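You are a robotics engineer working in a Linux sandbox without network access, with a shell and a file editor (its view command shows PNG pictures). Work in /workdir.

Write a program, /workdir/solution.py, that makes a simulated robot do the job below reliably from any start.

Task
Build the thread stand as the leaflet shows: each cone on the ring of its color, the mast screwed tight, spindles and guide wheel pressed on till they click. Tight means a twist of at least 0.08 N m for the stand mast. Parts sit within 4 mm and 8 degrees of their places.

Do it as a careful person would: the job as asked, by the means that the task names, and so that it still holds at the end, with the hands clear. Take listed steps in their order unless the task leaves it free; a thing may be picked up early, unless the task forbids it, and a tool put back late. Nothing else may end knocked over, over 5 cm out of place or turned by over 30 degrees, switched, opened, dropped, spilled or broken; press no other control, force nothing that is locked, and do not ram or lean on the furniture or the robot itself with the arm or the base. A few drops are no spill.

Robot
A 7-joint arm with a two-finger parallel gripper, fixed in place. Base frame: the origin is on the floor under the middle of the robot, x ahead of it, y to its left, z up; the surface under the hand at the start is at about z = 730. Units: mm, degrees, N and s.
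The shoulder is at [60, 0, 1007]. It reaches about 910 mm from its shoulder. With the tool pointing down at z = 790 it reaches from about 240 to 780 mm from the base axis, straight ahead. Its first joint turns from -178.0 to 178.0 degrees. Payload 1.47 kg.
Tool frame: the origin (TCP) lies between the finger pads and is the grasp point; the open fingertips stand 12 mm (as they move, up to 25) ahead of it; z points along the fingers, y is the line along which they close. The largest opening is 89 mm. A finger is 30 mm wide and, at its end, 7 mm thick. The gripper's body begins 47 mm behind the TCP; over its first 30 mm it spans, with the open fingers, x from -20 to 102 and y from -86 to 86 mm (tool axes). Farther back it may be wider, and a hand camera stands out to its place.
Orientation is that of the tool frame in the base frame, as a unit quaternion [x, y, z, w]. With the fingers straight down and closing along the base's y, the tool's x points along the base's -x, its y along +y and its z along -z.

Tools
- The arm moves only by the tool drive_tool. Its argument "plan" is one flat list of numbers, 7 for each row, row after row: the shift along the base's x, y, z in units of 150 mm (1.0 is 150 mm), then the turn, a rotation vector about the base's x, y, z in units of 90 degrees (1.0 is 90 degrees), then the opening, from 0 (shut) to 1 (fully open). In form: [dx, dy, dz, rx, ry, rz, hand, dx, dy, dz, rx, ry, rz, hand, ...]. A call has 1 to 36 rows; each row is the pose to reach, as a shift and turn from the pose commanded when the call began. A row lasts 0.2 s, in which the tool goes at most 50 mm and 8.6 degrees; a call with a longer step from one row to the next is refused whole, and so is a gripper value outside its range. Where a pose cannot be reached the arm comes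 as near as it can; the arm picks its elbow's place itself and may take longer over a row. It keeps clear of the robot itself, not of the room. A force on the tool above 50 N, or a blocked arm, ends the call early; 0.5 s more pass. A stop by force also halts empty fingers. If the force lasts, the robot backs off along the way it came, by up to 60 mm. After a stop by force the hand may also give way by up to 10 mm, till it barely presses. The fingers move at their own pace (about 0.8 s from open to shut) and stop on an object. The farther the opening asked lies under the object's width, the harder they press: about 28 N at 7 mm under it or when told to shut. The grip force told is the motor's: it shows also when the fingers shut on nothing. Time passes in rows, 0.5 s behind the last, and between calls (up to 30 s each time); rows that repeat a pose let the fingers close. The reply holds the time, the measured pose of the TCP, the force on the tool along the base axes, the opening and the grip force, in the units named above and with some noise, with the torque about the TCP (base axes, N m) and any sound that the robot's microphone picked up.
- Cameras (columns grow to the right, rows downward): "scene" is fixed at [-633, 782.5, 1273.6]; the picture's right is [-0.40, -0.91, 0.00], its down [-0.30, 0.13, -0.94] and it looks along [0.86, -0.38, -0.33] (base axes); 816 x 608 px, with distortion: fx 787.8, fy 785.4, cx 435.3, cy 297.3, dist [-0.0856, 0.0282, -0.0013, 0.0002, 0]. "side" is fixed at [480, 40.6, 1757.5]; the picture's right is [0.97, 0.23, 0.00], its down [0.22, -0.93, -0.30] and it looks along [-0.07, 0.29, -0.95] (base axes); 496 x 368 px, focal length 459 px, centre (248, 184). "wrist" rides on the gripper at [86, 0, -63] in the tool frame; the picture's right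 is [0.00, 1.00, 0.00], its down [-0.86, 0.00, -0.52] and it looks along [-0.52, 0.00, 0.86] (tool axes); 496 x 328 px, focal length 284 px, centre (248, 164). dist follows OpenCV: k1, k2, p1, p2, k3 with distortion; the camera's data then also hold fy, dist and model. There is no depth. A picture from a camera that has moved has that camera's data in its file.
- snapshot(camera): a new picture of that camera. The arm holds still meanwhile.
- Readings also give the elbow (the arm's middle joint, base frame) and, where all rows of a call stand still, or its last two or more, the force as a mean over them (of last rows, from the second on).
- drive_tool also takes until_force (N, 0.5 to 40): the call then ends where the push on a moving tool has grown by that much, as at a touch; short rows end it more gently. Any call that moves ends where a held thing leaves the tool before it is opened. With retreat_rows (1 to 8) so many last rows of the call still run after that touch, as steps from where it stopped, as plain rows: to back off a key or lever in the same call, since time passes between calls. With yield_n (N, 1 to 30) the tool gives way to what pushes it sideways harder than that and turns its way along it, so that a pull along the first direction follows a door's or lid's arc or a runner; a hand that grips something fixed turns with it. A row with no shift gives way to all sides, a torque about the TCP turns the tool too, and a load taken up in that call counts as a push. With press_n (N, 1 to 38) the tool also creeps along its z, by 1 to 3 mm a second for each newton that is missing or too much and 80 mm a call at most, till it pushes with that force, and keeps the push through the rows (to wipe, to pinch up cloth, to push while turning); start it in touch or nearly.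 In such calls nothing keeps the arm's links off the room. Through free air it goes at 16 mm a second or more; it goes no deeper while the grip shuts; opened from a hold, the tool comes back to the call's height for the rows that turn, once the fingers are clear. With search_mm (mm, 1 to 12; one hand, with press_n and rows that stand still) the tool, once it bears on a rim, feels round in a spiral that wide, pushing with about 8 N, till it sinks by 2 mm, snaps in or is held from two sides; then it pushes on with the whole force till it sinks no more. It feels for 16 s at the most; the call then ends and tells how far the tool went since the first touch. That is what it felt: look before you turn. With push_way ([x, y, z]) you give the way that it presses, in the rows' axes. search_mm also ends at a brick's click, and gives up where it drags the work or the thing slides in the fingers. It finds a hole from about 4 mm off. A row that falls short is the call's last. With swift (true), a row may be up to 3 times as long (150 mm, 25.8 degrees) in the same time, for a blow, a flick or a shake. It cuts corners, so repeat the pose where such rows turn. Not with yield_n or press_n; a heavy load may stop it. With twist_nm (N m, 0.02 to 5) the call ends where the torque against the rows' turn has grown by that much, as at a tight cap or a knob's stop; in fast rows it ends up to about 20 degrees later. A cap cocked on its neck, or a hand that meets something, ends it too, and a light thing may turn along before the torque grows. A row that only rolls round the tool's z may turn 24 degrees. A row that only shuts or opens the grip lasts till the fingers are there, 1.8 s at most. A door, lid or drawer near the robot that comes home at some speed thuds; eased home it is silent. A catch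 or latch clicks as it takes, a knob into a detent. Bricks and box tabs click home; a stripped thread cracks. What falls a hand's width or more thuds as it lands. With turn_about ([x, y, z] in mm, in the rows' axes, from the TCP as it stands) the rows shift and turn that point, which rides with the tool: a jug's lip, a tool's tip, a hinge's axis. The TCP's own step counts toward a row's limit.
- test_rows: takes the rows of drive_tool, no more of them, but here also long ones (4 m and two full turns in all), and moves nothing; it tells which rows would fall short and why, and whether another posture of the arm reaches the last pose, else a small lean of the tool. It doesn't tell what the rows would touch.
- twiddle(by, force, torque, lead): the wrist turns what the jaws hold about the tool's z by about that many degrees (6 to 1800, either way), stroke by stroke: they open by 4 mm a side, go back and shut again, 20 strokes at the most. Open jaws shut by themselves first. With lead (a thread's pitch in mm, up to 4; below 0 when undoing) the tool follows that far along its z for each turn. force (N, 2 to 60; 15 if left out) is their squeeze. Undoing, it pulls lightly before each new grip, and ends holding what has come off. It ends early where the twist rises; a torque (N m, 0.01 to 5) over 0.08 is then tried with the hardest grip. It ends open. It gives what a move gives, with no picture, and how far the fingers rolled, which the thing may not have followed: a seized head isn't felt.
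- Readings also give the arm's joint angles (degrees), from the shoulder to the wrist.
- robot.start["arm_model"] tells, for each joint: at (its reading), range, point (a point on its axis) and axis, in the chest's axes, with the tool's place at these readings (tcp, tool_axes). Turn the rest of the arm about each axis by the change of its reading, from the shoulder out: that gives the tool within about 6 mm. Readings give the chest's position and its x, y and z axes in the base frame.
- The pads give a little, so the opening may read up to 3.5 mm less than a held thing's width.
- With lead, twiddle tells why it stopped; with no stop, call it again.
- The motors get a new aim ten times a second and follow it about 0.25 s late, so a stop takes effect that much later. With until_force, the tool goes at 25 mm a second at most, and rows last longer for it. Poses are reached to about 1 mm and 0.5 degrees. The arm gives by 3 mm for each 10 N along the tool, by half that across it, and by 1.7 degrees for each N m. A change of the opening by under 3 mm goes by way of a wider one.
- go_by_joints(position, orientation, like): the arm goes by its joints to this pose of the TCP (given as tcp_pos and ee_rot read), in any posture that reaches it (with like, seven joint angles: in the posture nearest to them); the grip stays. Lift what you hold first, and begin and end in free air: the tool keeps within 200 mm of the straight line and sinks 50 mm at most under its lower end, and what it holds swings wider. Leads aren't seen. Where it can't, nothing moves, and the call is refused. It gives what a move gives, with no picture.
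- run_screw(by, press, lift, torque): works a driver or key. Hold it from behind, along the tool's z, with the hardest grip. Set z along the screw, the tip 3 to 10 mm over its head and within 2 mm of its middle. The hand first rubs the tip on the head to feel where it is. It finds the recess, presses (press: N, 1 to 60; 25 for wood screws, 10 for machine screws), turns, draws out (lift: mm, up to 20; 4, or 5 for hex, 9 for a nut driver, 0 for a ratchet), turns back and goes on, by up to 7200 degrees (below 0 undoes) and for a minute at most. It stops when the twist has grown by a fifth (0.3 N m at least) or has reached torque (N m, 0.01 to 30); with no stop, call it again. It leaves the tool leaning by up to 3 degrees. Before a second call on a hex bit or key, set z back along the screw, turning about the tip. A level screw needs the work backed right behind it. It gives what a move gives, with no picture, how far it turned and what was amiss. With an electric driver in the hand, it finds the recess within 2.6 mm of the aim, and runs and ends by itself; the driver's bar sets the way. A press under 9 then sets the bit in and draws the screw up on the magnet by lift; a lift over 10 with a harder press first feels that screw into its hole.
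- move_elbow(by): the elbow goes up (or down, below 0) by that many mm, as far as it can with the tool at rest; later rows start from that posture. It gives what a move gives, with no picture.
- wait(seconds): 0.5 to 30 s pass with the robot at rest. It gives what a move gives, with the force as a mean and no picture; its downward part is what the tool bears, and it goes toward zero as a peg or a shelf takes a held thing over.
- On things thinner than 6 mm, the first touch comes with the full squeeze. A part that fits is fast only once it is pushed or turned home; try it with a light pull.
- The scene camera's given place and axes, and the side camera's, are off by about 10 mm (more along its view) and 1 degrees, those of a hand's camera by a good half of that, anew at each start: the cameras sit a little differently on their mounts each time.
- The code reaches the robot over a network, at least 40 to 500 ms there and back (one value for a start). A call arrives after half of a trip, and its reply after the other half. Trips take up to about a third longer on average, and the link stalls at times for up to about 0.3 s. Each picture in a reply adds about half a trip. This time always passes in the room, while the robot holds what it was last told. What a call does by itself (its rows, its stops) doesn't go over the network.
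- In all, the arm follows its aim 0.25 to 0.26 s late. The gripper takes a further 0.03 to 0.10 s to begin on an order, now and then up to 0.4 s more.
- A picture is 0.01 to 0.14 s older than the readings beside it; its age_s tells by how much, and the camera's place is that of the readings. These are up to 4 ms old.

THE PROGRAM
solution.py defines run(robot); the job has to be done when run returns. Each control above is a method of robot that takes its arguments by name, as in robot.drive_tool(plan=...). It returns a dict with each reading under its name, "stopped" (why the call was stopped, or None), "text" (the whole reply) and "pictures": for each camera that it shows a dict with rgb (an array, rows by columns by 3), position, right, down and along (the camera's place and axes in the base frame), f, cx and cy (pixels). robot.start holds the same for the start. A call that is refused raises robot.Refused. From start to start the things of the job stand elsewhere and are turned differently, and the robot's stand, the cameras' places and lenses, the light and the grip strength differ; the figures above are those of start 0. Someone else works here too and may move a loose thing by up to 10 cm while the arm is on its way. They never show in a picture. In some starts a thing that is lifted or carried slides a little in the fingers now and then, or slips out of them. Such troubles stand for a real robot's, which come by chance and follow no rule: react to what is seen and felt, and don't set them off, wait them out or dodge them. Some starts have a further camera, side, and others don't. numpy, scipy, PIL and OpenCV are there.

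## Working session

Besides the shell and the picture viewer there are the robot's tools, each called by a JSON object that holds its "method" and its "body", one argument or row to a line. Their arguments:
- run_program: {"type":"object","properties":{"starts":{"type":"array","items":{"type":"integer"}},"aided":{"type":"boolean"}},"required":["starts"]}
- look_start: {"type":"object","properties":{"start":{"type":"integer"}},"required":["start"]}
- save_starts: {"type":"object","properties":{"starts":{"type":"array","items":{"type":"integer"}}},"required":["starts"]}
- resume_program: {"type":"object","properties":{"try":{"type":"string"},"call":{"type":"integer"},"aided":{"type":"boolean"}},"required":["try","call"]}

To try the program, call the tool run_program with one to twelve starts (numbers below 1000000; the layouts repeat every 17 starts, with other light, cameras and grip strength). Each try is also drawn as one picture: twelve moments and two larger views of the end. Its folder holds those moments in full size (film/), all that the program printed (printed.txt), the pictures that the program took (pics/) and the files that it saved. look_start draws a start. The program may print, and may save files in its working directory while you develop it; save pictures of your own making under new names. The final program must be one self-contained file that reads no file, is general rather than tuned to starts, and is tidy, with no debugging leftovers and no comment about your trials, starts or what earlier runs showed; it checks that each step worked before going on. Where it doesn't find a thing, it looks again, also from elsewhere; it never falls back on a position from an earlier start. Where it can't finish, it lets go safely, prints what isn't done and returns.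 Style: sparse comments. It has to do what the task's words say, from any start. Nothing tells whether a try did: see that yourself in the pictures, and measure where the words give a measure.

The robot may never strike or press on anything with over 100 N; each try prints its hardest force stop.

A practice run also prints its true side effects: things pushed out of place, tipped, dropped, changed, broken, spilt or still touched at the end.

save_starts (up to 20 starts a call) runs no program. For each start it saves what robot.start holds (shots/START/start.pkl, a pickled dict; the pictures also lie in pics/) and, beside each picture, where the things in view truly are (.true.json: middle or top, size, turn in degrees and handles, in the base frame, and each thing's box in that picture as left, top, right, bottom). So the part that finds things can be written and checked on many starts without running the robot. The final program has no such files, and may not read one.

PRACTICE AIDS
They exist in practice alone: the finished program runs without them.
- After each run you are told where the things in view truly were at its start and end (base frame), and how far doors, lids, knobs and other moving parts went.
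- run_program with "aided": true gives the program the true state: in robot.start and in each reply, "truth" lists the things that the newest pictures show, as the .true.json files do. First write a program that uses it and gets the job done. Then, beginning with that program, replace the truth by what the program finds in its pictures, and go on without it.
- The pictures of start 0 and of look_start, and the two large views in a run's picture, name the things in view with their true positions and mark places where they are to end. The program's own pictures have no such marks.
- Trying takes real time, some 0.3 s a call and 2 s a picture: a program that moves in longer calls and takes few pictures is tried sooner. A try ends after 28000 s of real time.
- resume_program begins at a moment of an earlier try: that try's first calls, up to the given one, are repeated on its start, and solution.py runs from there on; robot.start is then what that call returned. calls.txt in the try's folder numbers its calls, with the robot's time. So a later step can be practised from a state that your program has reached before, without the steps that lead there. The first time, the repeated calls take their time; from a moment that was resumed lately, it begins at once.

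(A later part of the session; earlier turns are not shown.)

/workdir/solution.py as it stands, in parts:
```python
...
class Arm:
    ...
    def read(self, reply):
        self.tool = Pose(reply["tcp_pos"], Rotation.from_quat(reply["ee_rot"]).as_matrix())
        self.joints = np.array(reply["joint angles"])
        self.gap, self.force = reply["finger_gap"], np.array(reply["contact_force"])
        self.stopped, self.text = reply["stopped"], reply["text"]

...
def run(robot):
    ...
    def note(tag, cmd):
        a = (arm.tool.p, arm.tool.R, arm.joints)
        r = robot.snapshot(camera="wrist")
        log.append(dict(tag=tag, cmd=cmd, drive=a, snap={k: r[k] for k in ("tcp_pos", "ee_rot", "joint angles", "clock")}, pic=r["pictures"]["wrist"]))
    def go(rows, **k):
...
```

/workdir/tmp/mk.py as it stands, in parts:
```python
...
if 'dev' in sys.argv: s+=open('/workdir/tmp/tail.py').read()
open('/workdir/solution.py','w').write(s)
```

```bash
cd /workdir && cat src/e_plans.py
```

```text
DOWN = np.diag([-1.0, 1, -1])
POLE_PLACE, POLE_RADIUS, FOREARM_RADIUS, BACKBOARD = (-105.0, 204.0), 40.0, 60.0, 405.0
Hold = collections.namedtuple("Hold", "cost pose width")
Grasp = collections.namedtuple("Grasp", "cost tool width opening")


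def from_pole(points):
    return np.hypot(points[..., 0] - POLE_PLACE[0], points[..., 1] - POLE_PLACE[1]) - POLE_RADIUS


def forearm(joint_points):
    wrist, elbow = joint_points[:, 4:5], joint_points[:, 3:4]
    return wrist + np.array([[0], [0.2], [0.4]]) * (elbow - wrist)


class Room:
    """The room beside each point, for whatever comes to it straight from above."""

    CELL, SPAN = 2.0, np.array([700, 500])
    LEVELS = np.r_[-11:39:2, 39:320:5]

    def __init__(self, bench, things, ceiling=-99):
        self.bench = bench
        x, y = np.meshgrid(*(np.arange(-span, span + 1, self.CELL) for span in self.SPAN))
        cells = bench.board.at(np.dstack([x, y, np.zeros_like(x)]))
        along, behind, _ = np.moveaxis((cells - bench.leaflet.p) @ frame(Z, bench.leaflet.R[:, 0]), -1, 0)
        slope = np.radians(LEAFLET_SLOPE)
        card = np.minimum(behind * np.tan(slope), LEAFLET_LENGTH * np.sin(slope))
        heights = np.maximum(np.where((abs(along) < LEAFLET_HALF + 4) & (behind > -4), card, -99), ceiling)
        heights[y > BACKBOARD] = 300
        for thing in things:
            points = bench.board.local(thing.points)
            np.maximum.at(heights, self._cells(points), points[:, 2] + BALL)
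        self.sides = np.empty((len(self.LEVELS), *heights.shape), np.uint8)
        for sides, level in zip(self.sides, self.LEVELS):
            cells_apart = cv2.distanceTransform((heights < level).astype(np.uint8), cv2.DIST_L2, 5)
            sides[:] = np.minimum(cells_apart, 127) * self.CELL + 0.5

    def _cells(self, points):
        index = np.round((np.clip(points[..., :2], -self.SPAN, self.SPAN) + self.SPAN) / self.CELL).astype(int)
        return index[..., 1], index[..., 0]

    def clearance(self, points, radii, under=2.0, pole=True):
        """The least room beside each row of balls, with so much kept free under them."""
        local = self.bench.board.local(points)
        layers = np.maximum(np.searchsorted(self.LEVELS, local[..., 2] - radii - under, "right") - 1, 0)
        sides = self.sides[(layers, *self._cells(local))] - BALL
        if pole:
            sides = np.minimum(sides, from_pole(points))
        over_floor = points[..., 2] - radii - self.bench.floor(points, under)
        return np.where(over_floor.min(axis=-1) > 0.6 * under, (sides - radii).min(axis=-1), -BALL)

    def crowding(self, tools, gap, under=2.0):
        """What the lack of room costs for the hand at each pose; infinite where it doesn't fit."""
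        balls = hand_balls(round(gap))
        clear = self.clearance(tools.at(balls[:, :3]), balls[:, 3], under)
        return np.where(clear > 1.5, np.maximum(14 / np.maximum(clear, 1.5) - 1, 0), np.inf)

    def arm_clearance(self, joint_points):
        """The room beside the forearm; the robot itself steers it past its own pole."""
        return self.clearance(forearm(joint_points), FOREARM_RADIUS, under=10, pole=False)


@functools.lru_cache(maxsize=None)
def holds(shape, fine):
    """The ways a part can lie between the fingers, as its pose in the tool's frame, the best first."""
    found, heights = [], np.linspace(0, shape.height, 200)
    depths, asides = ((14, 8, 5, 3, 1.5), (0, 6, -6, 11, -11)) if fine else ((14, 8, 3), (0, 10, -10))
    for lean, (rank, grip), depth, aside in itertools.product(
            range(-150, 151, 5 if fine else 15), enumerate(shape.grips), depths, asides):
        R = turn(Y * lean) @ DOWN
        axis = np.outer(heights - grip, R[:, 2]) + [aside, 0, -depth]
        width = 2 * shape.radius_at(heights[(abs(axis[:, 0]) < 15) & (axis[:, 2] < 0) & (axis[:, 2] > -40)]).max()
        pose = Pose([aside, 0, fingertip(width) - depth] - R[:, 2] * grip, R)
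        found.append(Hold(abs(lean) / 15 + 1.5 * (lean != 0) + 0.5 * rank + 3 / depth + abs(aside) / 7, pose, width))
    return sorted(found, key=lambda hold: hold.cost)


def spins(pose, step):
    return pose @ Pose(R=turn(np.outer(np.arange(0, 360, step), Z)))


def opening_for(width, spare=18):
    return min(width + spare, FULL_OPENING)


def cheapest(costs, choices):
    index = int(np.argmin(costs))
    return float(costs[index]), choices[index]


class Planner:
    """Chooses where the hand goes to look, grip, seat and set down, and its way there."""

    def __init__(self, arm, bench):
        self.arm, self.bench = arm, bench
        self.ceiling, self._rooms = MAST.height + 10, {}

    def room(self, *without):
        things = self.bench.others(*without)
        key = np.concatenate([[self.ceiling], self.bench.leaflet.p] + [thing.pose.p for thing in things]).tobytes()
        if key not in self._rooms:
            self._rooms = {**dict(list(self._rooms.items())[-1:]), key: Room(self.bench, things, self.ceiling)}
        return self._rooms[key]

    def may_fit(self, tools, gap):
        """A quick test that rules out poses in which the hand is in the floor or far out of reach."""
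        corners = tools.at(hand_corners(round(gap)))
        return (corners[..., 2] > self.bench.floor(corners)).all(axis=1) & self.arm.chain.may_reach(tools)

    def strain(self, tools, room, costs, lift=0.0):
        """Adds what the arm's posture costs; infinite where a pose, or one so much above it, is out of reach."""
        costs, open_ones = np.array(costs, float), np.flatnonzero(np.isfinite(costs))
        if len(open_ones):
            tools = tools[open_ones]
            joints, points, reached = self.arm.chain.solve(tools)
            beside_pole = from_pole(forearm(points)).min(axis=1) - FOREARM_RADIUS
            reached &= (room.arm_clearance(points) > 10) & (beside_pole > 0)
            if lift and reached.any():
                _, points, reached_above = self.arm.chain.solve(tools.shifted(Z * lift))
                reached &= reached_above & (room.arm_clearance(points) > 10)
            awkward = ramp(abs(joints[:, 6]), 120, 165) + 2 * ramp(abs(joints[:, 5]), 25, 0) + ramp(joints[:, 3], 55, 38)
            awkward += 3 * ramp(beside_pole, 50, 0)
            travel = np.abs(joints - self.arm.joints).max(axis=1) / 150
            costs[open_ones] += np.where(reached, angle(tools.axis, -Z) / 40 + awkward + travel, np.inf)
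        return costs

    def viewpoint(self, point, distance, mount, carried, yaw=None):
        """A pose from which the hand camera shows the point from about that distance."""
        outward = unit((point - self.arm.chain.shoulder) * [1, 1, 0])
        tools, costs = [], []
        for tilt, spin, extra in itertools.product(range(0, 51, 10), range(-150, 151, 30), (0, 50, 100, 170)):
            R = turn(np.cross(outward, Z) * tilt) @ turn(Z * (bearing(outward) + 180 + spin)) @ DOWN
            ray = R @ mount.R @ unit(np.array([0, -0.2, 1]))
            tools.append(Pose(point - ray * (distance + extra) - R @ mount.p, R))
            costs.append(angle(ray, -Z) / 20 + extra / 25 + (0 if yaw is None else abs(spin - yaw) / 15))
        tools, room, balls = Pose.batch(tools), self.room(*carried), self.moving_balls(carried)
        clear = room.clearance(tools.at(balls[:, :3]), balls[:, 3], under=20)
        return cheapest(self.strain(tools, room, np.where(clear > 20, costs, np.inf)), tools)

    def grasp(self, thing, purposes, barred=(), without=(), fine=False):
        """The best grasp for the first purpose that can be served; a purpose gives a cost for a hold."""
        around, whole = self.room(thing, *without), self.room(*without)
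        turns, under = spins(Pose(thing.pose.p, frame(thing.pose.axis, Z)), 15), 1.0 if fine else 2.0

        @functools.lru_cache(maxsize=None)
        def best_with(hold):
            tools = turns @ hold.pose.inverse()
            tools = tools[self.may_fit(tools, hold.width)]
            costs = around.crowding(tools, hold.width, under)
            tools, costs = tools[np.isfinite(costs)], costs[np.isfinite(costs)]
            if not len(tools):
                return None
            costs[[any(same_pose(tool, other, 6, 8) for other in barred) for tool in tools]] = np.inf
            openings = [opening_for(hold.width, spare) for spare in (18, 10)]
            open_costs = np.array([around.crowding(tools, gap, under) + 0.3 * whole.crowding(tools, gap, under) + extra
                                   for gap, extra in zip(openings, (0, 0.6))])
            costs = self.strain(tools, around, (costs + open_costs.min(axis=0)) / 2, lift=40)
            index = costs.argmin()
            return Grasp(hold.cost + costs[index], tools[index], hold.width, openings[open_costs[:, index].argmin()])

        for purpose in purposes:
            least, best, failures = np.inf, None, collections.Counter()
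            for hold in holds(thing.shape, fine):
                lean = round(hold.pose.axis[0], 3), round(hold.pose.axis[2], 3)
                if hold.cost + 2 < least and failures[lean] < 6 and (grasp := best_with(hold)) and grasp.cost < least:
                    cost = grasp.cost + purpose(hold)
                    failures[lean] += np.isinf(cost)
                    if cost < least:
                        least, best = cost, grasp._replace(cost=cost)
            if best:
                return best
        return None

    def hover(self, grasp):
        """A pose short of the grasp from which the camera shows the part well."""
        tools = Pose.batch([grasp.tool.shifted(Z * up - grasp.tool.axis * back)
                            for back, up in ((75, 0), (65, 25), (50, 55), (25, 85), (0, 110))])
        room = self.room()
        return cheapest(self.strain(tools, room, room.crowding(tools, grasp.opening, 12) + range(len(tools))), tools)

    def seating(self, thing, held, width, seat):
        """The cost of seating a part so held, its turn about its post, and how far over its home it is let go."""
        room, period = self.room(thing), thing.shape.period
        tools = spins(self.bench.base @ seat.home, period) @ held.inverse()
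        costs = self.strain(tools, room, np.zeros(len(tools)), lift=seat.entry + 45)
        best = np.inf, 0, 0
        for drop in range(0, seat.drop + 1, 3):
            usable = np.flatnonzero(costs + drop / 40 < best[0])
            if len(usable):
                lifted = tools[usable].shifted(Z * drop)
                crowding = room.crowding(lifted, width) + room.crowding(lifted, opening_for(width, 14))
                cost, index = cheapest(costs[usable] + crowding / 2 + drop / 40, usable)
                best = min(best, (cost, index * period, drop))
        return best

    def free_spots(self, thing):
        """Roomy places on the board, within easy reach and away from where the thing was."""
        room, reach = self.room(thing), BOARD_HALF - max(thing.shape.radius + 12, 40)
        local = grid(BOARD_HALF[0], 15)
        spots = self.bench.board.at(local[(np.abs(local[:, :2]) < reach).all(axis=1)])
        spots = spots[self.bench.floor(spots, thing.shape.size / 2 + 8) < self.bench.board.p[2] + 1]
        free = room.clearance(spots[:, None] + Z * 5, 0.0)
        merit = np.minimum(free, 90) - np.maximum(abs(np.linalg.norm(spots[:, :2], axis=1) - 550) - 80, 0) / 2
        chosen = []
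        for index in np.argsort(-merit):
            if len(chosen) < 6 and free[index] > thing.shape.radius + 10 and all(
                    norm(spots[index] - spot) > 50 for spot in chosen):
                chosen.append(spots[index])
        return chosen

    def setting_down(self, thing, held, width, upright, highest=6):
        """The cost of setting a held part down on the board, upright or lying with its top toward the robot."""
        shape, room = thing.shape, self.room(thing)
        leans = [lean for lean in shape.leans if 80 < lean < 100]
        if shape is SPINDLE if upright else not leans:
            return np.inf, None
        poses, costs = [], []
        for (rank, spot), yaw in itertools.product(enumerate(self.free_spots(thing)), range(0, 360, 15)):
            for lean in [0] if upright else [leans[0], -leans[0]]:
                poses.append(resting(shape, leaning(lean, yaw), spot, spot[2]))
                costs.append(rank / 4 + (0 if upright else angle(poses[-1].axis, -spot * [1, 1, 0]) / 25))
        if not poses:
            return np.inf, None
        poses, costs = Pose.batch(poses), np.array(costs)
        costs[room.clearance(poses.shifted(Z * 2).at(shape.balls[::3, :3]), BALL) < 8] = np.inf
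        for drop in range(0, highest + 1, 3):
            tools = poses.shifted(Z * drop) @ held.inverse()
            usable = np.isfinite(costs) & self.may_fit(tools, width)
            if usable.any():
                crowding = room.crowding(tools[usable], width) + room.crowding(tools[usable], opening_for(width))
                cost, tool = cheapest(self.strain(tools[usable], room, costs[usable] + crowding / 2, 40), tools[usable])
                if np.isfinite(cost):
                    return cost + drop, tool
        return np.inf, None

    def moving_balls(self, carried):
        balls = [hand_balls(round(max(self.arm.gap, self.arm.opening)))]
        balls += [np.c_[thing.held.at(thing.shape.balls[::2, :3]), thing.shape.balls[::2, 3]] for thing in carried]
        return np.vstack(balls)

    def route(self, goal, carried):
        """Poses that rise, swing by the joints and come straight down on the goal, and the room that they leave."""
        chain, room, balls = self.arm.chain, self.room(*carried), self.moving_balls(carried)
        rises, legs = np.arange(0, 301, 20), []
        for end in (self.arm.aim, goal):
            joints, points, reached = chain.solve(Pose.batch([end.shifted(Z * rise) for rise in rises]))
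            reached &= room.arm_clearance(points) > 5
            count = len(rises) if reached[1:].all() else reached[1:].argmin() + 1
            legs.append((joints[:count], (end.at(balls[:, :3])[:, 2] - balls[:, 3]).min() + rises[:count]))
        legs[0][0][:, 6] = self.arm.joints[6] + wrap(legs[0][0][:, 6] - self.arm.joints[6])
        lowest = max(lows[0] for _, lows in legs)
        if norm((goal.p - self.arm.aim.p)[:2]) > 90:
            lowest = max(lowest, self.bench.board.p[2] + CONES["blue"].height + 20)
        best = -np.inf, None
        for arch, level in itertools.product((0, 7, 16), lowest + np.arange(0, 241, 24)):
            up, down = (min(np.searchsorted(lows, level - 0.1), len(lows) - 1) for _, lows in legs)
            tools, points = self._swing(legs[0][0][up], legs[1][0][down], arch)
            clear = min(room.clearance(tools.at(balls[:, :3]), balls[:, 3], under=12).min(),
                        room.arm_clearance(points).min())
            if clear > best[0]:
                start, end = self.arm.aim.shifted(Z * rises[up]), goal.shifted(Z * rises[down])
                rows = (straight(self.arm.aim, start) + [start]) * bool(up) + list(tools)[3:-1:3]
                best = clear, rows + [end] + ([end] + straight(end, goal)) * bool(down) + [goal]
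            if clear > 18:
                break
        return best

    def _swing(self, first, last, arch):
        """Poses a third of a row apart between two postures, with the arm raised by the arch midway."""
        def postures(shares):
            raised = arch * np.sin(np.pi * shares) ** 0.7
            return first + np.outer(shares, last - first) + np.outer(raised, [0, -1, 0, 0, 0, 1, 0])

        shares = np.linspace(0, 0.9999, 60)
        tools = self.arm.chain.forward(postures(shares))[0]
        turns = Rotation.from_matrix(tools.R[1:] @ tools.R[:-1].transpose(0, 2, 1)).magnitude()
        steps = np.maximum(np.linalg.norm(np.diff(tools.p, axis=0), axis=1) / 43, np.degrees(turns) / 7.5)
        rows = np.r_[0, np.cumsum(steps + 1e-6)]
        shares = np.interp(np.linspace(0, rows[-1], 3 * int(rows[-1]) + 4), rows, shares)
        return self.arm.chain.forward(postures(shares))[::2]
```

```bash
cd /workdir && sed -n 1,270p src/f_job.py
```

```text
# entry: how far over its home a part meets its post. drop: how far over its home it may be let go.
Seat = collections.namedtuple("Seat", "shape home entry drop tolerance")


def seats():
    """Each part's place on the base, in the leaflet's order."""
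    stations = [STATIONS[colour] for colour in ("blue", "green", "gold")]
    cones = [CONES[colour] for colour in ("blue", "green", "gold")]
    top, on_pad, on_cone = SPINDLE.height - SPINDLE_PIN, PAD.height, PAD.height + cones[0].height
    return ([Seat(SPINDLE, Pose(at - Z * SPINDLE_PIN), SPINDLE_PIN, 0, 0.5) for at in stations]
            + [Seat(PAD, Pose(at), top, 90, 1.0) for at in stations]
            + [Seat(HOLDER, Pose(at + Z * on_pad), top - on_pad, 75, 0.6) for at in stations]
            + [Seat(cone, Pose(at + Z * on_pad), top - on_pad, 24, 1.2) for cone, at in zip(cones, stations)]
            + [Seat(RETAINER, Pose(at + Z * on_cone), top - on_cone, 6, 0.6) for at in stations]
            + [Seat(MAST, Pose(Z * 4), 13, 0, 0.6), Seat(WHEEL, Pose(Z * 181.7), 13, 0, 0.6)])


SEATS = seats()
COUNTS = collections.Counter(seat.shape for seat in SEATS)
SEARCH_ORDER = (*CONES.values(), HOLDER, PAD, MAST, SPINDLE, WHEEL, RETAINER)
SURVEY = ((-90, -130), (-290, -130), (-290, 60), (-290, 230), (-90, 150), (100, 150), (310, 130), (310, -130), (100, -130))
# Where to try when a part bears on its post's end: across the fingers, and along their line.
NUDGES = ((0, 0), (0, 0), (1.5, 0), (-1.5, 0), (0, 1.5), (0, -1.5), (3, 0), (-3, 0), (1.8, 1.8), (-1.8, -1.8),
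          (1.8, -1.8), (-1.8, 1.8), (4.5, 0), (-4.5, 0))
# Each push's force, and how far the part must have sunk for the next push to follow.
CLICK_PUSHES, SLIDE_PUSHES = ((8, 2), (12, 7), (16, 7), (22, 7)), ((5, 1), (8, 1.5), (9, 1.5), (10, 3), (10, 5), (10, 7))
SHOWN, TIGHT = 0.3, 0.15


class Setback(Exception):
    """A step went wrong and has to be begun afresh."""


class Slip(Setback):
    """The part has left the fingers."""


class Unfinished(Exception):
    """The job can't go on."""


def between_fingers(shape, held):
    """The held pose with the part's axis midway between the fingers, where they put it."""
    axis = held.axis * [1, 0, 1]
    return Pose(held.p * [1, 0, 1], frame(axis, held.R[:, 0] if shape is WHEEL else np.cross(Y, axis)))


class Worker:
    """Moves the hand about the bench, and keeps what is known of the bench up to date."""

    def __init__(self, robot):
        self.robot, self.arm = robot, Arm(robot)
        hand = Pose(self.arm.tool.p, self.arm.chain.tool.R)
        self.mount = self.stated_mount = hand.inverse() @ camera_pose(robot.start["pictures"]["wrist"])
        self.bench = self.planner = None
        self.white, self.carried = 1.0, []
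        self.watching = self.base_moved = False
        self.leeway = 1.3

    def travel(self, goal):
        for attempt in range(2):
            if attempt or abs(self.arm.joints[2]) > 45:
                self.rise_to(self.bench.board.p[2] + MAST.height + 70)
                self.arm.unwind()
            clear, poses = self.planner.route(goal, self.carried)
            if clear < 3:
                raise Setback("there is no clear way for the hand")
            if self.arm.can_follow(poses):
                arrived = self.arm.follow(poses)
                self.check_grip()
                if arrived:
                    return
                if "force" in (self.arm.stopped or ""):
                    raise Setback("the hand met something on its way")
        raise Setback("the arm can't get there")

    def rise(self, by, step=30.0):
        self.arm.move(self.arm.aim.shifted(Z * by), step, settle=0)
        self.check_grip()

    def rise_to(self, height):
        balls = self.planner.moving_balls(self.carried)
        lowest = (self.arm.aim.at(balls[:, :3])[:, 2] - balls[:, 3]).min()
        if lowest < height:
            self.rise(height - lowest)

    def check_grip(self):
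        for thing in self.carried:
            thing.pose = self.arm.tool @ thing.held
            if self.arm.gap < 0.6 * thing.width:
                self.carried, thing.lost, thing.views = [], True, []
                self.arm.set_opening(opening_for(thing.width))
                raise Slip(f"the {thing.shape.name} slipped out of the fingers")

    def picture(self):
        picture = self.robot.snapshot(camera="wrist")["pictures"]["wrist"]
        hand = camera_pose(picture) @ self.stated_mount.inverse()
        view = View(picture, hand @ self.mount, self.white, hand, self.arm.gap)
        if self.watching:
            self.watch(view)
        return view

    def look(self, point, distance, yaw=None):
        if not self.carried:
            self.arm.opening = 0
        cost, pose = self.planner.viewpoint(point, distance, self.mount, self.carried, yaw)
        if not np.isfinite(cost):
            raise Setback("the camera can't get to see there")
        self.travel(pose)
        return self.picture()

    def watch(self, view):
        """Notes where a picture shows that the base or a loose thing is no longer where it was."""
        bench = self.bench
        for thing in bench.loose():
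            others = bench.others(thing)
            if (thing not in self.carried and not thing.stayed and not thing.perched
                    and in_sight(thing.shape, thing.pose, view, others, 400) > 0.75):
                thing.lost = scan(thing.shape, thing.pose, grid(3, 1.5), [view], others).max() < 0.2
        if in_sight(BASE, bench.base, view, bench.others(), 330) > 0.3:
            base = fit(BASE, bench.base, [view], bench.others(), slack=(1, 1, 0.01, 0.01, 0.01, 0.7))
            in_place = same_pose(base, bench.base, self.leeway, self.leeway)
            self.base_moved |= not in_place or match(BASE, base, [view], bench.others()) < SHOWN / self.leeway

    def set_bench(self, base, ceiling):
        self.bench = Bench(base)
        self.planner = Planner(self.arm, self.bench)
        self.planner.ceiling = ceiling

    def find_base(self):
        """Looks where the first pictures suggest, then all round, till the rings show."""
        height, ahead = TABLE_HEIGHT + BOARD_HEIGHT + BASE_HEIGHT, np.array([400, 100])
        guesses = [find_rings(View(picture, camera_pose(picture)), height, ahead, 600)
                   for picture in self.robot.start["pictures"].values()]
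        guesses = [pose for score, pose in sorted(guesses, key=lambda pair: -pair[0]) if score > 0.15]
        guesses += [Pose(heading(way) * 550 + Z * height, turn(Z * way)) for way in (0, 35, 70, -35, -70)]
        for guess in guesses:
            self.set_bench(guess, ceiling=265)
            with contextlib.suppress(Setback):
                view = self.look(guess.p, 420)
                score, base = find_rings(view, height, guess.p, 330)
                if score > 0.55:
                    white = np.median(sample(view.rgb, view.project(base.at(circle(0, 70, 3, 60)[0]))[None])[0], axis=0)
                    self.white = white / white.mean()
                    return self.set_bench(base, ceiling=MAST.height + 10)
        raise Unfinished("the base wasn't found")

    def calibrate(self, views):
        """Finds the hand camera's true mount, and with it the base, from views of the rings."""
        self.mount, base, miss = calibrate(views, self.mount, self.bench.base, self.bench.others())
        if miss > 0.6:
            raise Setback("the views of the base don't agree")
        self.bench.move_base(base)

    def get_bearings(self):
        bench = self.bench
        rings = [self.look(bench.base.p, 310, yaw) for yaw in (0, 120, -120)]
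        found = [find_rings(view, bench.base.p[2], bench.base.p, 150)[1] for view in rings]
        bench.base = Pose(np.mean([base.p for base in found], axis=0), found[0].R)
        self.calibrate(rings)
        self.set_bench(bench.base, self.planner.ceiling)
        views = rings + self.survey()
        self.calibrate(views)
        self.bench.locate_fixtures(views)
        if not self.identify(SEARCH_ORDER, views):
            views += self.survey(90)
            self.identify(SEARCH_ORDER, views, fallen=True)
        self.planner.ceiling = -99
        self.calibrate(views + [self.look(self.bench.base.p, 170, yaw) for yaw in (-90, 90)])
        self.watching = True

    def survey(self, yaw=None):
        views = []
        for place in SURVEY:
            with contextlib.suppress(Setback):
                views.append(self.look(self.bench.board.at([*place, 0]), 360, yaw))
        return views

    def identify(self, shapes, views, centre=None, fallen=False):
        """Adds the missing things of those shapes that the views show; True if none is missing then."""
        bench, complete = self.bench, True
        centre, reach = (bench.board.p, 520) if centre is None else (centre, 200)
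        for shape in shapes:
            missing = COUNTS[shape] - sum(thing.shape is shape for thing in bench.others())
            if missing:
                found = bench.search(shape, missing, views, centre, reach, fallen)[:missing]
                found = [thing for thing in found if thing.score > shape.sure]
                bench.things += found
                bench.locate_rack()
                complete &= len(found) == missing
        return complete

    def relocate_base(self):
        bench = self.bench
        views = [self.look(bench.base.p, 290, yaw) for yaw in (60, -60)]
        guesses = [bench.base] + [find_rings(view, bench.base.p[2], bench.base.p, 180)[1] for view in views]
        found = []
        for guess in guesses:
            for spans in ((12, 6), (4, 2, 2)):
                bench.move_base(guess)
                guess = fit(BASE, guess, views, bench.others(), slack=(9, 9, 0.01, 0.01, 0.01, 9), spans=spans)
            found.append((match(BASE, guess, views, bench.others()), guess))
        score, base = max(found, key=lambda pair: pair[0])
        stayed = same_pose(base, guesses[0], 0.6, 0.6)
        self.leeway *= 1.4 if stayed else 1
        bench.move_base(base if score > SHOWN and not stayed else guesses[0])
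        self.base_moved = score <= SHOWN
        if self.base_moved:
            raise Setback("the base doesn't show where it was")

    def catch_up(self, needed):
        """Looks for whatever has moved: near where it was, and for a needed shape then all over the table."""
        bench = self.bench
        if self.base_moved:
            self.relocate_base()
        for thing in [thing for thing in bench.things if thing.lost]:
            place = np.r_[thing.middle[:2], bench.board.p[2]]
            views = [self.look(place, 330, yaw) for yaw in (60, -60)]
            bench.things.remove(thing)
            if self.identify([thing.shape], views, place) or self.identify([thing.shape], views, place, fallen=True):
                bench.things[-1].stayed = norm(bench.things[-1].middle - thing.middle) < 5
        for yaw in (None, 90, -90):
            if not bench.loose(needed):
                self.identify([needed], self.survey(yaw), fallen=True)
        if not bench.loose(needed):
            raise Unfinished(f"the {needed.name} wasn't found")

    def inspect(self, thing):
        """Fits a thing afresh to a picture from close by."""
        bench, shape, view = self.bench, thing.shape, self.picture()
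        alone, joint = (bench.examine(shape, thing.middle, views, bench.others(thing))
                        for views in ([view], [view] + thing.views))
        thing.lost = match(shape, joint.pose, [view], bench.others(thing)) < max(shape.sure, alone.score - 0.15)
        if thing.lost:
            raise Setback(f"the {shape.name} isn't where it was")
        thing.pose = alone.pose if max(alone.pose.tilt, joint.pose.tilt) < 1 else joint.pose
        thing.views = joint.views

    def measure(self, thing):
        """Finds how the part lies in the fingers now; it is likelier to have slid down than up or aside."""
        view, shape = self.picture(), thing.shape
        hand, grip = view.hand, Z * (fingertip(view.gap) - 7)
        shifts = np.vstack([grid(13.5, 1.5)[:, [0, 2, 1]] + Y * side for side in (-1.2, 0, 1.2)]) @ hand.R.T
        doubts = np.linalg.norm(shifts[:, :2], axis=1) / 60 + abs(shifts[:, 2]) / np.where(shifts[:, 2] > 0, 60, 200)
        trials = []
        for pitch in np.arange(-40, 41, 2 if shape.size > 60 else 5):
            pose = hand @ thing.held.turned(Y * pitch, grip)
            scores = scan(shape, pose, shifts, [view]) - doubts
            best = scores.argmax()
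            trials.append((scores[best] - abs(pitch) / 500, pose.shifted(shifts[best]), 0.04 + doubts[best] / 2))
        guesses = [(hand @ thing.held, 0), max(trials, key=lambda trial: trial[0])[1:]]
        if shape in (HOLDER, RETAINER):
            guesses.append((reversed_end_for_end(shape, hand @ thing.held), 0.1))
        poses = [fit(shape, pose, [view], slack=(0.5, 1.5, 0.6, 0.4, 4, 15), axes=hand.R, about=hand.at(grip))
                 for pose, _ in guesses]
        scores = [match(shape, pose, [view]) - doubt for pose, (_, doubt) in zip(poses, guesses)]
        if max(scores) > 0.2:
            held = hand.inverse() @ poses[np.argmax(scores)]
            thing.held = Pose(held.p, between_fingers(shape, held).R)


class Builder(Worker):
    """Fetches the parts and seats them."""

    def __init__(self, robot):
        super().__init__(robot)
        self.done, self.barred = 0, []
```

```bash
cd /workdir && sed -n 271,530p src/f_job.py
```

```text
    def build(self):
        self.find_base()
        self.persist(self.get_bearings, 3)
        for seat in SEATS:
            self.barred = []
            self.persist(functools.partial(self.install, seat), 12)
            self.done += 1

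    def persist(self, step, attempts):
        """Repeats a step till it doesn't give False."""
        reason = "the part kept coming to rest short of its place"
        for _ in range(attempts):
            try:
                if step() is not False:
                    return
            except (Setback, self.robot.Refused) as trouble:
                reason = str(trouble)
                print(f"Trying again: {reason}.")
                with contextlib.suppress(Setback, self.robot.Refused):
                    if self.arm.aim.p[2] < self.bench.base.p[2] + 300:
                        self.rise(60, step=15)
        raise Unfinished(reason)

    def install(self, seat):
        """One go at a part: True if it is home then. The go may also just stand it up or clear its way."""
        thing = self.carried[0] if self.carried else self.fetch(seat)
        try:
            if thing.shape is not seat.shape or not self.deliver(thing, seat):
                self.set_down(thing)
        except Slip as slip:
            print(f"Trying again: {slip}.")
            self.rise(70)
        near = norm((thing.pose.p - self.bench.base.at(seat.home.p))[:2]) < 30
        return bool(thing.shape is seat.shape and near and self.confirm(thing, seat))

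    def grasp_for(self, thing, seat, without=(), fine=False):
        """A grasp to seat the thing from, else one to stand it up from, else one to lay it down better."""
        planner = self.planner
        purposes = [lambda hold: planner.setting_down(thing, hold.pose, hold.width, True)[0],
                    lambda hold: planner.setting_down(thing, hold.pose, hold.width, False)[0]]
        if thing.shape is seat.shape:
            purposes.insert(0, lambda hold: planner.seating(thing, hold.pose, hold.width, seat)[0])
        return planner.grasp(thing, purposes, self.barred, without, fine)

    def choose(self, seat):
        """The part to fetch and its grasp; where none can be gripped, a loose thing that is in the way."""
        bench = self.bench
        things = sorted(bench.loose(seat.shape), key=lambda thing: (not thing.perched, thing.pose.tilt // 10,
                                                                    -self.elbow_room(thing)))
        for fine in (False, True):
            for thing in things:
                if grasp := self.grasp_for(thing, seat, fine=fine):
                    return thing, grasp
            for thing in things:
                near = [other for other in bench.loose() if other.shape not in (SPINDLE, seat.shape)
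                        and other.distance(thing.middle) < 200]
                if near and self.grasp_for(thing, seat, near, fine):
                    for other in sorted(near, key=lambda other: other.distance(thing.middle)):
                        if grasp := self.grasp_for(other, seat, fine=fine):
                            return other, grasp
        for thing in things:
            thing.lost = not thing.perched
        raise Setback(f"the hand can't get at the {seat.shape.name}")

    def elbow_room(self, thing):
        return min(other.distance(thing.middle) for other in self.bench.others(thing))

    def fetch(self, seat):
        self.catch_up(seat.shape)
        thing, grasp = self.choose(seat)
        if not thing.perched:
            self.arm.opening = grasp.opening
            cost, hover = self.planner.hover(grasp)
            if np.isfinite(cost):
                self.travel(hover)
            else:
                self.look(thing.middle, 200)
            self.inspect(thing)
            if self.base_moved or any(other.lost for other in self.bench.things):
                raise Setback("something nearby has moved")
            if not (grasp := self.grasp_for(thing, seat) or self.grasp_for(thing, seat, fine=True)):
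                raise Setback(f"the {thing.shape.name} can't be gripped as it lies")
        self.pick(thing, grasp)
        return thing

    def pick(self, thing, grasp):
        arm = self.arm
        arm.opening = grasp.opening
        tips = grasp.tool.at(hand_balls(round(grasp.opening))[:, :3])[:, 2].min()
        self.barred.append(grasp.tool)
        self.travel(grasp.tool.shifted(Z * max(25, thing.points[:, 2].max() - tips + 14)))
        if not arm.lower(grasp.tool) and arm.tool.p[2] > grasp.tool.p[2] + 2:
            thing.lost = True
            raise Setback(f"the fingers met something over the {thing.shape.name}")
        arm.align(grasp.tool, Z * fingertip(grasp.width), 1.0, 0.8)
        arm.set_opening(0)
        if abs(arm.gap - grasp.width) > 3.5:
            arm.set_opening(grasp.opening)
            thing.lost = True
            raise Setback(f"the fingers didn't close on the {thing.shape.name} as they should")
        self.barred.pop()
        thing.held = between_fingers(thing.shape, arm.tool.inverse() @ thing.pose)
        thing.width, thing.views, thing.perched, thing.stayed = arm.gap, [], False, False
        self.carried = [thing]
        self.rise(30, step=8)

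    def release(self, rise):
        (thing,), self.carried = self.carried, []
        thing.pose = self.arm.tool @ thing.held
        self.arm.set_opening(opening_for(thing.width, 14))
        self.rise(rise)

    def set_down(self, thing):
        for highest, upright in itertools.product((9, 30), (True, False)):
            cost, tool = self.planner.setting_down(thing, thing.held, thing.width, upright, highest)
            if np.isfinite(cost):
                break
        else:
            raise Unfinished(f"there is no place to set the {thing.shape.name} down")
        place, held = tool @ thing.held, thing.held
        self.travel(tool.shifted(Z * 35))
        self.measure(thing)
        if not same_pose(held, thing.held, 5, 8):
            raise Setback(f"the {thing.shape.name} has shifted in the fingers")
        if thing.shape.size > 40:
            tool = place @ thing.held.inverse()
        self.arm.move(tool.shifted(Z * 20))
        self.arm.lower(tool.shifted(Z * 2))
        self.arm.press(2, rows=6)
        self.check_grip()
        self.release(70)

    def deliver(self, thing, seat):
        """Carries the part to its seat and leaves it there; False if it can't be seated from this hold."""
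        for _ in range(4):
            cost, spin, drop = self.planner.seating(thing, thing.held, thing.width, seat)
            if not np.isfinite(cost):
                return False
            home, held = seat.home @ Pose(R=turn(Z * spin)), thing.held
            self.travel(self.tool_over(thing, home, seat.entry + 22))
            self.measure(thing)
            if self.base_moved:
                self.relocate_base()
            elif same_pose(held, thing.held, 5, 5):
                break
        self.enter(thing, seat, home)
        if thing.shape is MAST:
            self.screw(thing, home)
        elif not thing.fastened:
            self.arm.lower(self.arm.aim.shifted(Z * (max(drop, 2) - self.height_over(thing, home))))
            if thing.shape in CONES.values():
                self.arm.align(self.tool_over(thing, home, max(drop, 2)), thing.held.p, 0.8)
            if drop == 0:
                self.arm.press(5, rows=5)
        self.check_grip()
        self.release(max(50, seat.entry + 15 - drop))
        return True

    def tool_over(self, thing, home, height):
        return (self.bench.base @ home).shifted(Z * height) @ thing.held.inverse()

    def height_over(self, thing, home):
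        return (self.arm.tool @ thing.held).p[2] - self.bench.base.at(home.p)[2]

    def enter(self, thing, seat, home):
        """Gets the part onto its post or into its hole, trying round about if it bears on the rim."""
        arm = self.arm
        for across, along in NUDGES:
            line = arm.aim.R[:, 1]
            goal = self.tool_over(thing, home, seat.entry + 4).shifted(line * along + unit(np.cross(line, Z)) * across)
            if arm.move(goal, step=6, until_force=4):
                arm.align(goal, thing.held.p, seat.tolerance)
            entered = self.push(thing, seat, home)
            self.check_grip()
            if entered:
                return
            sunk = seat.entry - self.height_over(thing, home)
            if sunk < -1.5:
                thing.held = thing.held.shifted(thing.held.axis * sunk)
            self.rise(max(sunk, 0) + 22, step=5)
            self.measure(thing)
            if self.base_moved:
                break
        raise Setback(f"the {thing.shape.name} didn't go onto its place")

    def push(self, thing, seat, home):
        """Presses on as long as the part seems to be going in; True once it slides freely, or has clicked."""
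        clicks = thing.shape in (SPINDLE, WHEEL)
        for step, (force, least) in enumerate(CLICK_PUSHES if clicks else SLIDE_PUSHES):
            self.check_grip()
            thing.fastened |= self.arm.press(force, rows=5 if step else 10, give_way=step > 0) and clicks
            sunk = seat.entry - self.height_over(thing, home)
            if thing.fastened and step if clicks else sunk > min(10, seat.entry - 8):
                return True
            if sunk < least:
                break
        return thing.fastened

    def screw(self, thing, home):
        """Screws the mast tight if it lies along the tool's axis; else it is left standing, to be gripped anew."""
        arm = self.arm
        if angle(thing.held.axis, -Z) > 2.5 or abs(thing.held.at(Z * MAST.grips[0])[0]) > 2:
            return
        start = self.height_over(thing, home)
        for _ in range(4):
            arm.twiddle(1440, TIGHT)
            if arm.stopped:
                break
        thing.fastened = "torque" in (arm.stopped or "") and start - self.height_over(thing, home) > 3
        if not thing.fastened:
            arm.twiddle(-1800, 2 * TIGHT)

    def confirm(self, thing, seat):
        """Looks whether the part is home. If it is on its post short of that, it is perched, else lost."""
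        bench, shape, views = self.bench, thing.shape, []
        thing.perched, thing.lost, lifts = True, False, np.outer(np.arange(-2, seat.entry + 4, 0.5), Z)
        for yaw in (None, 60, -60):
            thing.pose = home = bench.base @ seat.home
            views.append(self.picture() if yaw is None else self.look(home.at(shape.middle), 220, yaw))
            if self.base_moved:
                self.relocate_base()
                views, home = views[-1:], bench.base @ seat.home
            scores = scan(shape, home, lifts, views, bench.others(thing)) - lifts[:, 2].clip(0, 8) / 200
            pose = home.shifted(lifts[scores.argmax()])
            if len(views) > 1:
                pose = fit(shape, pose, views, bench.others(thing), slack=(2, 2, 4, 1, 1, 15), spans=(3, 2))
            thing.pose, thing.lost = pose, match(shape, pose, views, bench.others(thing)) < SHOWN
            if not thing.lost and pose.p[2] < home.p[2] + 3 and (thing.fastened or shape not in (SPINDLE, MAST, WHEEL)):
                thing.home, thing.perched = seat.home, False
                return True
        if thing.fastened and shape is MAST:
            raise Unfinished("the mast is tight, but doesn't show at its height")
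        thing.fastened = False
        return False

    def withdraw(self):
        """Sets down what is still held, and takes the hand clear of everything."""
        if self.bench is None:
            return
        with contextlib.suppress(Setback, Unfinished, self.robot.Refused):
            for thing in self.carried:
                self.set_down(thing)
        with contextlib.suppress(Setback, self.robot.Refused):
            if self.carried:
                self.arm.lower(self.arm.aim.shifted(Z * (TABLE_HEIGHT - self.carried[0].points[:, 2].min())))
                self.release(60)
            self.rise_to(self.bench.base.p[2] + 280)


def run(robot):
    builder = Builder(robot)
    try:
        builder.build()
    except Unfinished as reason:
        left = ", ".join(seat.shape.name for seat in SEATS[builder.done:])
        print(f"Not finished: {reason}. Still to be fitted: {left}.")
    builder.withdraw()
```

```bash
cd /workdir && python3 - <<'E'
s=open('solution.py').read()
s=s.replace('''snap={k: r[k] for k in ("tcp_pos", "ee_rot", "joint angles", "clock")}, ''','''snap={k: v for k, v in r.items() if k != "pictures"}, ''')
open('solution.py','w').write(s)
E
grep -n "snap=" solution.py
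```

```text
1754:        log.append(dict(tag=tag, cmd=cmd, drive=a, snap={k: v for k, v in r.items() if k != "pictures"}, pic=r["pictures"]["wrist"]))
```

{"method": "run_program", "body": {
  "starts": [22]
}}

```text
start 22: the program ran to its end; ended at 67 s after 109 calls; force stops 0; side effects: none; picture: runs/015_start22/film.png
truly, at the start (base frame, mm): felt pad middle [670.0, 359.0, 742.0], turned 94.0 degrees; cone holder middle [484.0, 202.0, 761.0], turned -34.0 degrees; gold thread cone middle [574.0, 259.0, 783.0], turned -1.0 degrees; cone retainer middle [318.0, -150.0, 737.0], turned -159.0 degrees; felt pad middle [353.0, 374.0, 746.0], turned 168.0 degrees; cone holder middle [393.0, 301.0, 761.0], turned -157.0 degrees; green thread cone middle [539.0, 335.0, 783.0], turned 82.0 degrees; cone retainer middle [663.0, -196.0, 744.0], turned -134.0 degrees; felt pad middle [343.0, 217.0, 743.0], turned 35.0 degrees; cone holder middle [317.0, -42.0, 743.0], turned -93.0 degrees; blue thread cone middle [286.0, 127.0, 753.0], turned 106.0 degrees; cone retainer middle [533.0, -160.0, 748.0], turned 135.0 degrees; cone spindle middle [508.0, -100.0, 810.0], turned -90.0 degrees; cone spindle middle [460.0, -100.0, 810.0], turned -90.0 degrees; cone spindle middle [412.0, -100.0, 810.0], turned -90.0 degrees; stand mast middle [595.0, -100.0, 836.0], turned -90.0 degrees
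truly, at the end (base frame, mm): felt pad middle [670.0, 359.0, 742.0], turned 94.0 degrees; cone holder middle [484.0, 202.0, 761.0], turned -34.0 degrees; gold thread cone middle [574.0, 259.0, 783.0], turned -1.0 degrees; cone retainer middle [318.0, -150.0, 737.0], turned -159.0 degrees; felt pad middle [353.0, 374.0, 746.0], turned 168.0 degrees; cone holder middle [393.0, 301.0, 761.0], turned -157.0 degrees; green thread cone middle [539.0, 335.0, 783.0], turned 82.0 degrees; cone retainer middle [663.0, -196.0, 744.0], turned -134.0 degrees; felt pad middle [343.0, 217.0, 743.0], turned 35.0 degrees; cone holder middle [317.0, -42.0, 743.0], turned -93.0 degrees; blue thread cone middle [286.0, 127.0, 753.0], turned 106.0 degrees; cone retainer middle [533.0, -160.0, 748.0], turned 135.0 degrees; cone spindle middle [508.0, -100.0, 810.0], turned -90.0 degrees; cone spindle middle [460.0, -100.0, 810.0], turned -90.0 degrees; cone spindle middle [412.0, -100.0, 810.0], turned -90.0 degrees; stand mast middle [595.0, -100.0, 836.0], turned -90.0 degrees
```

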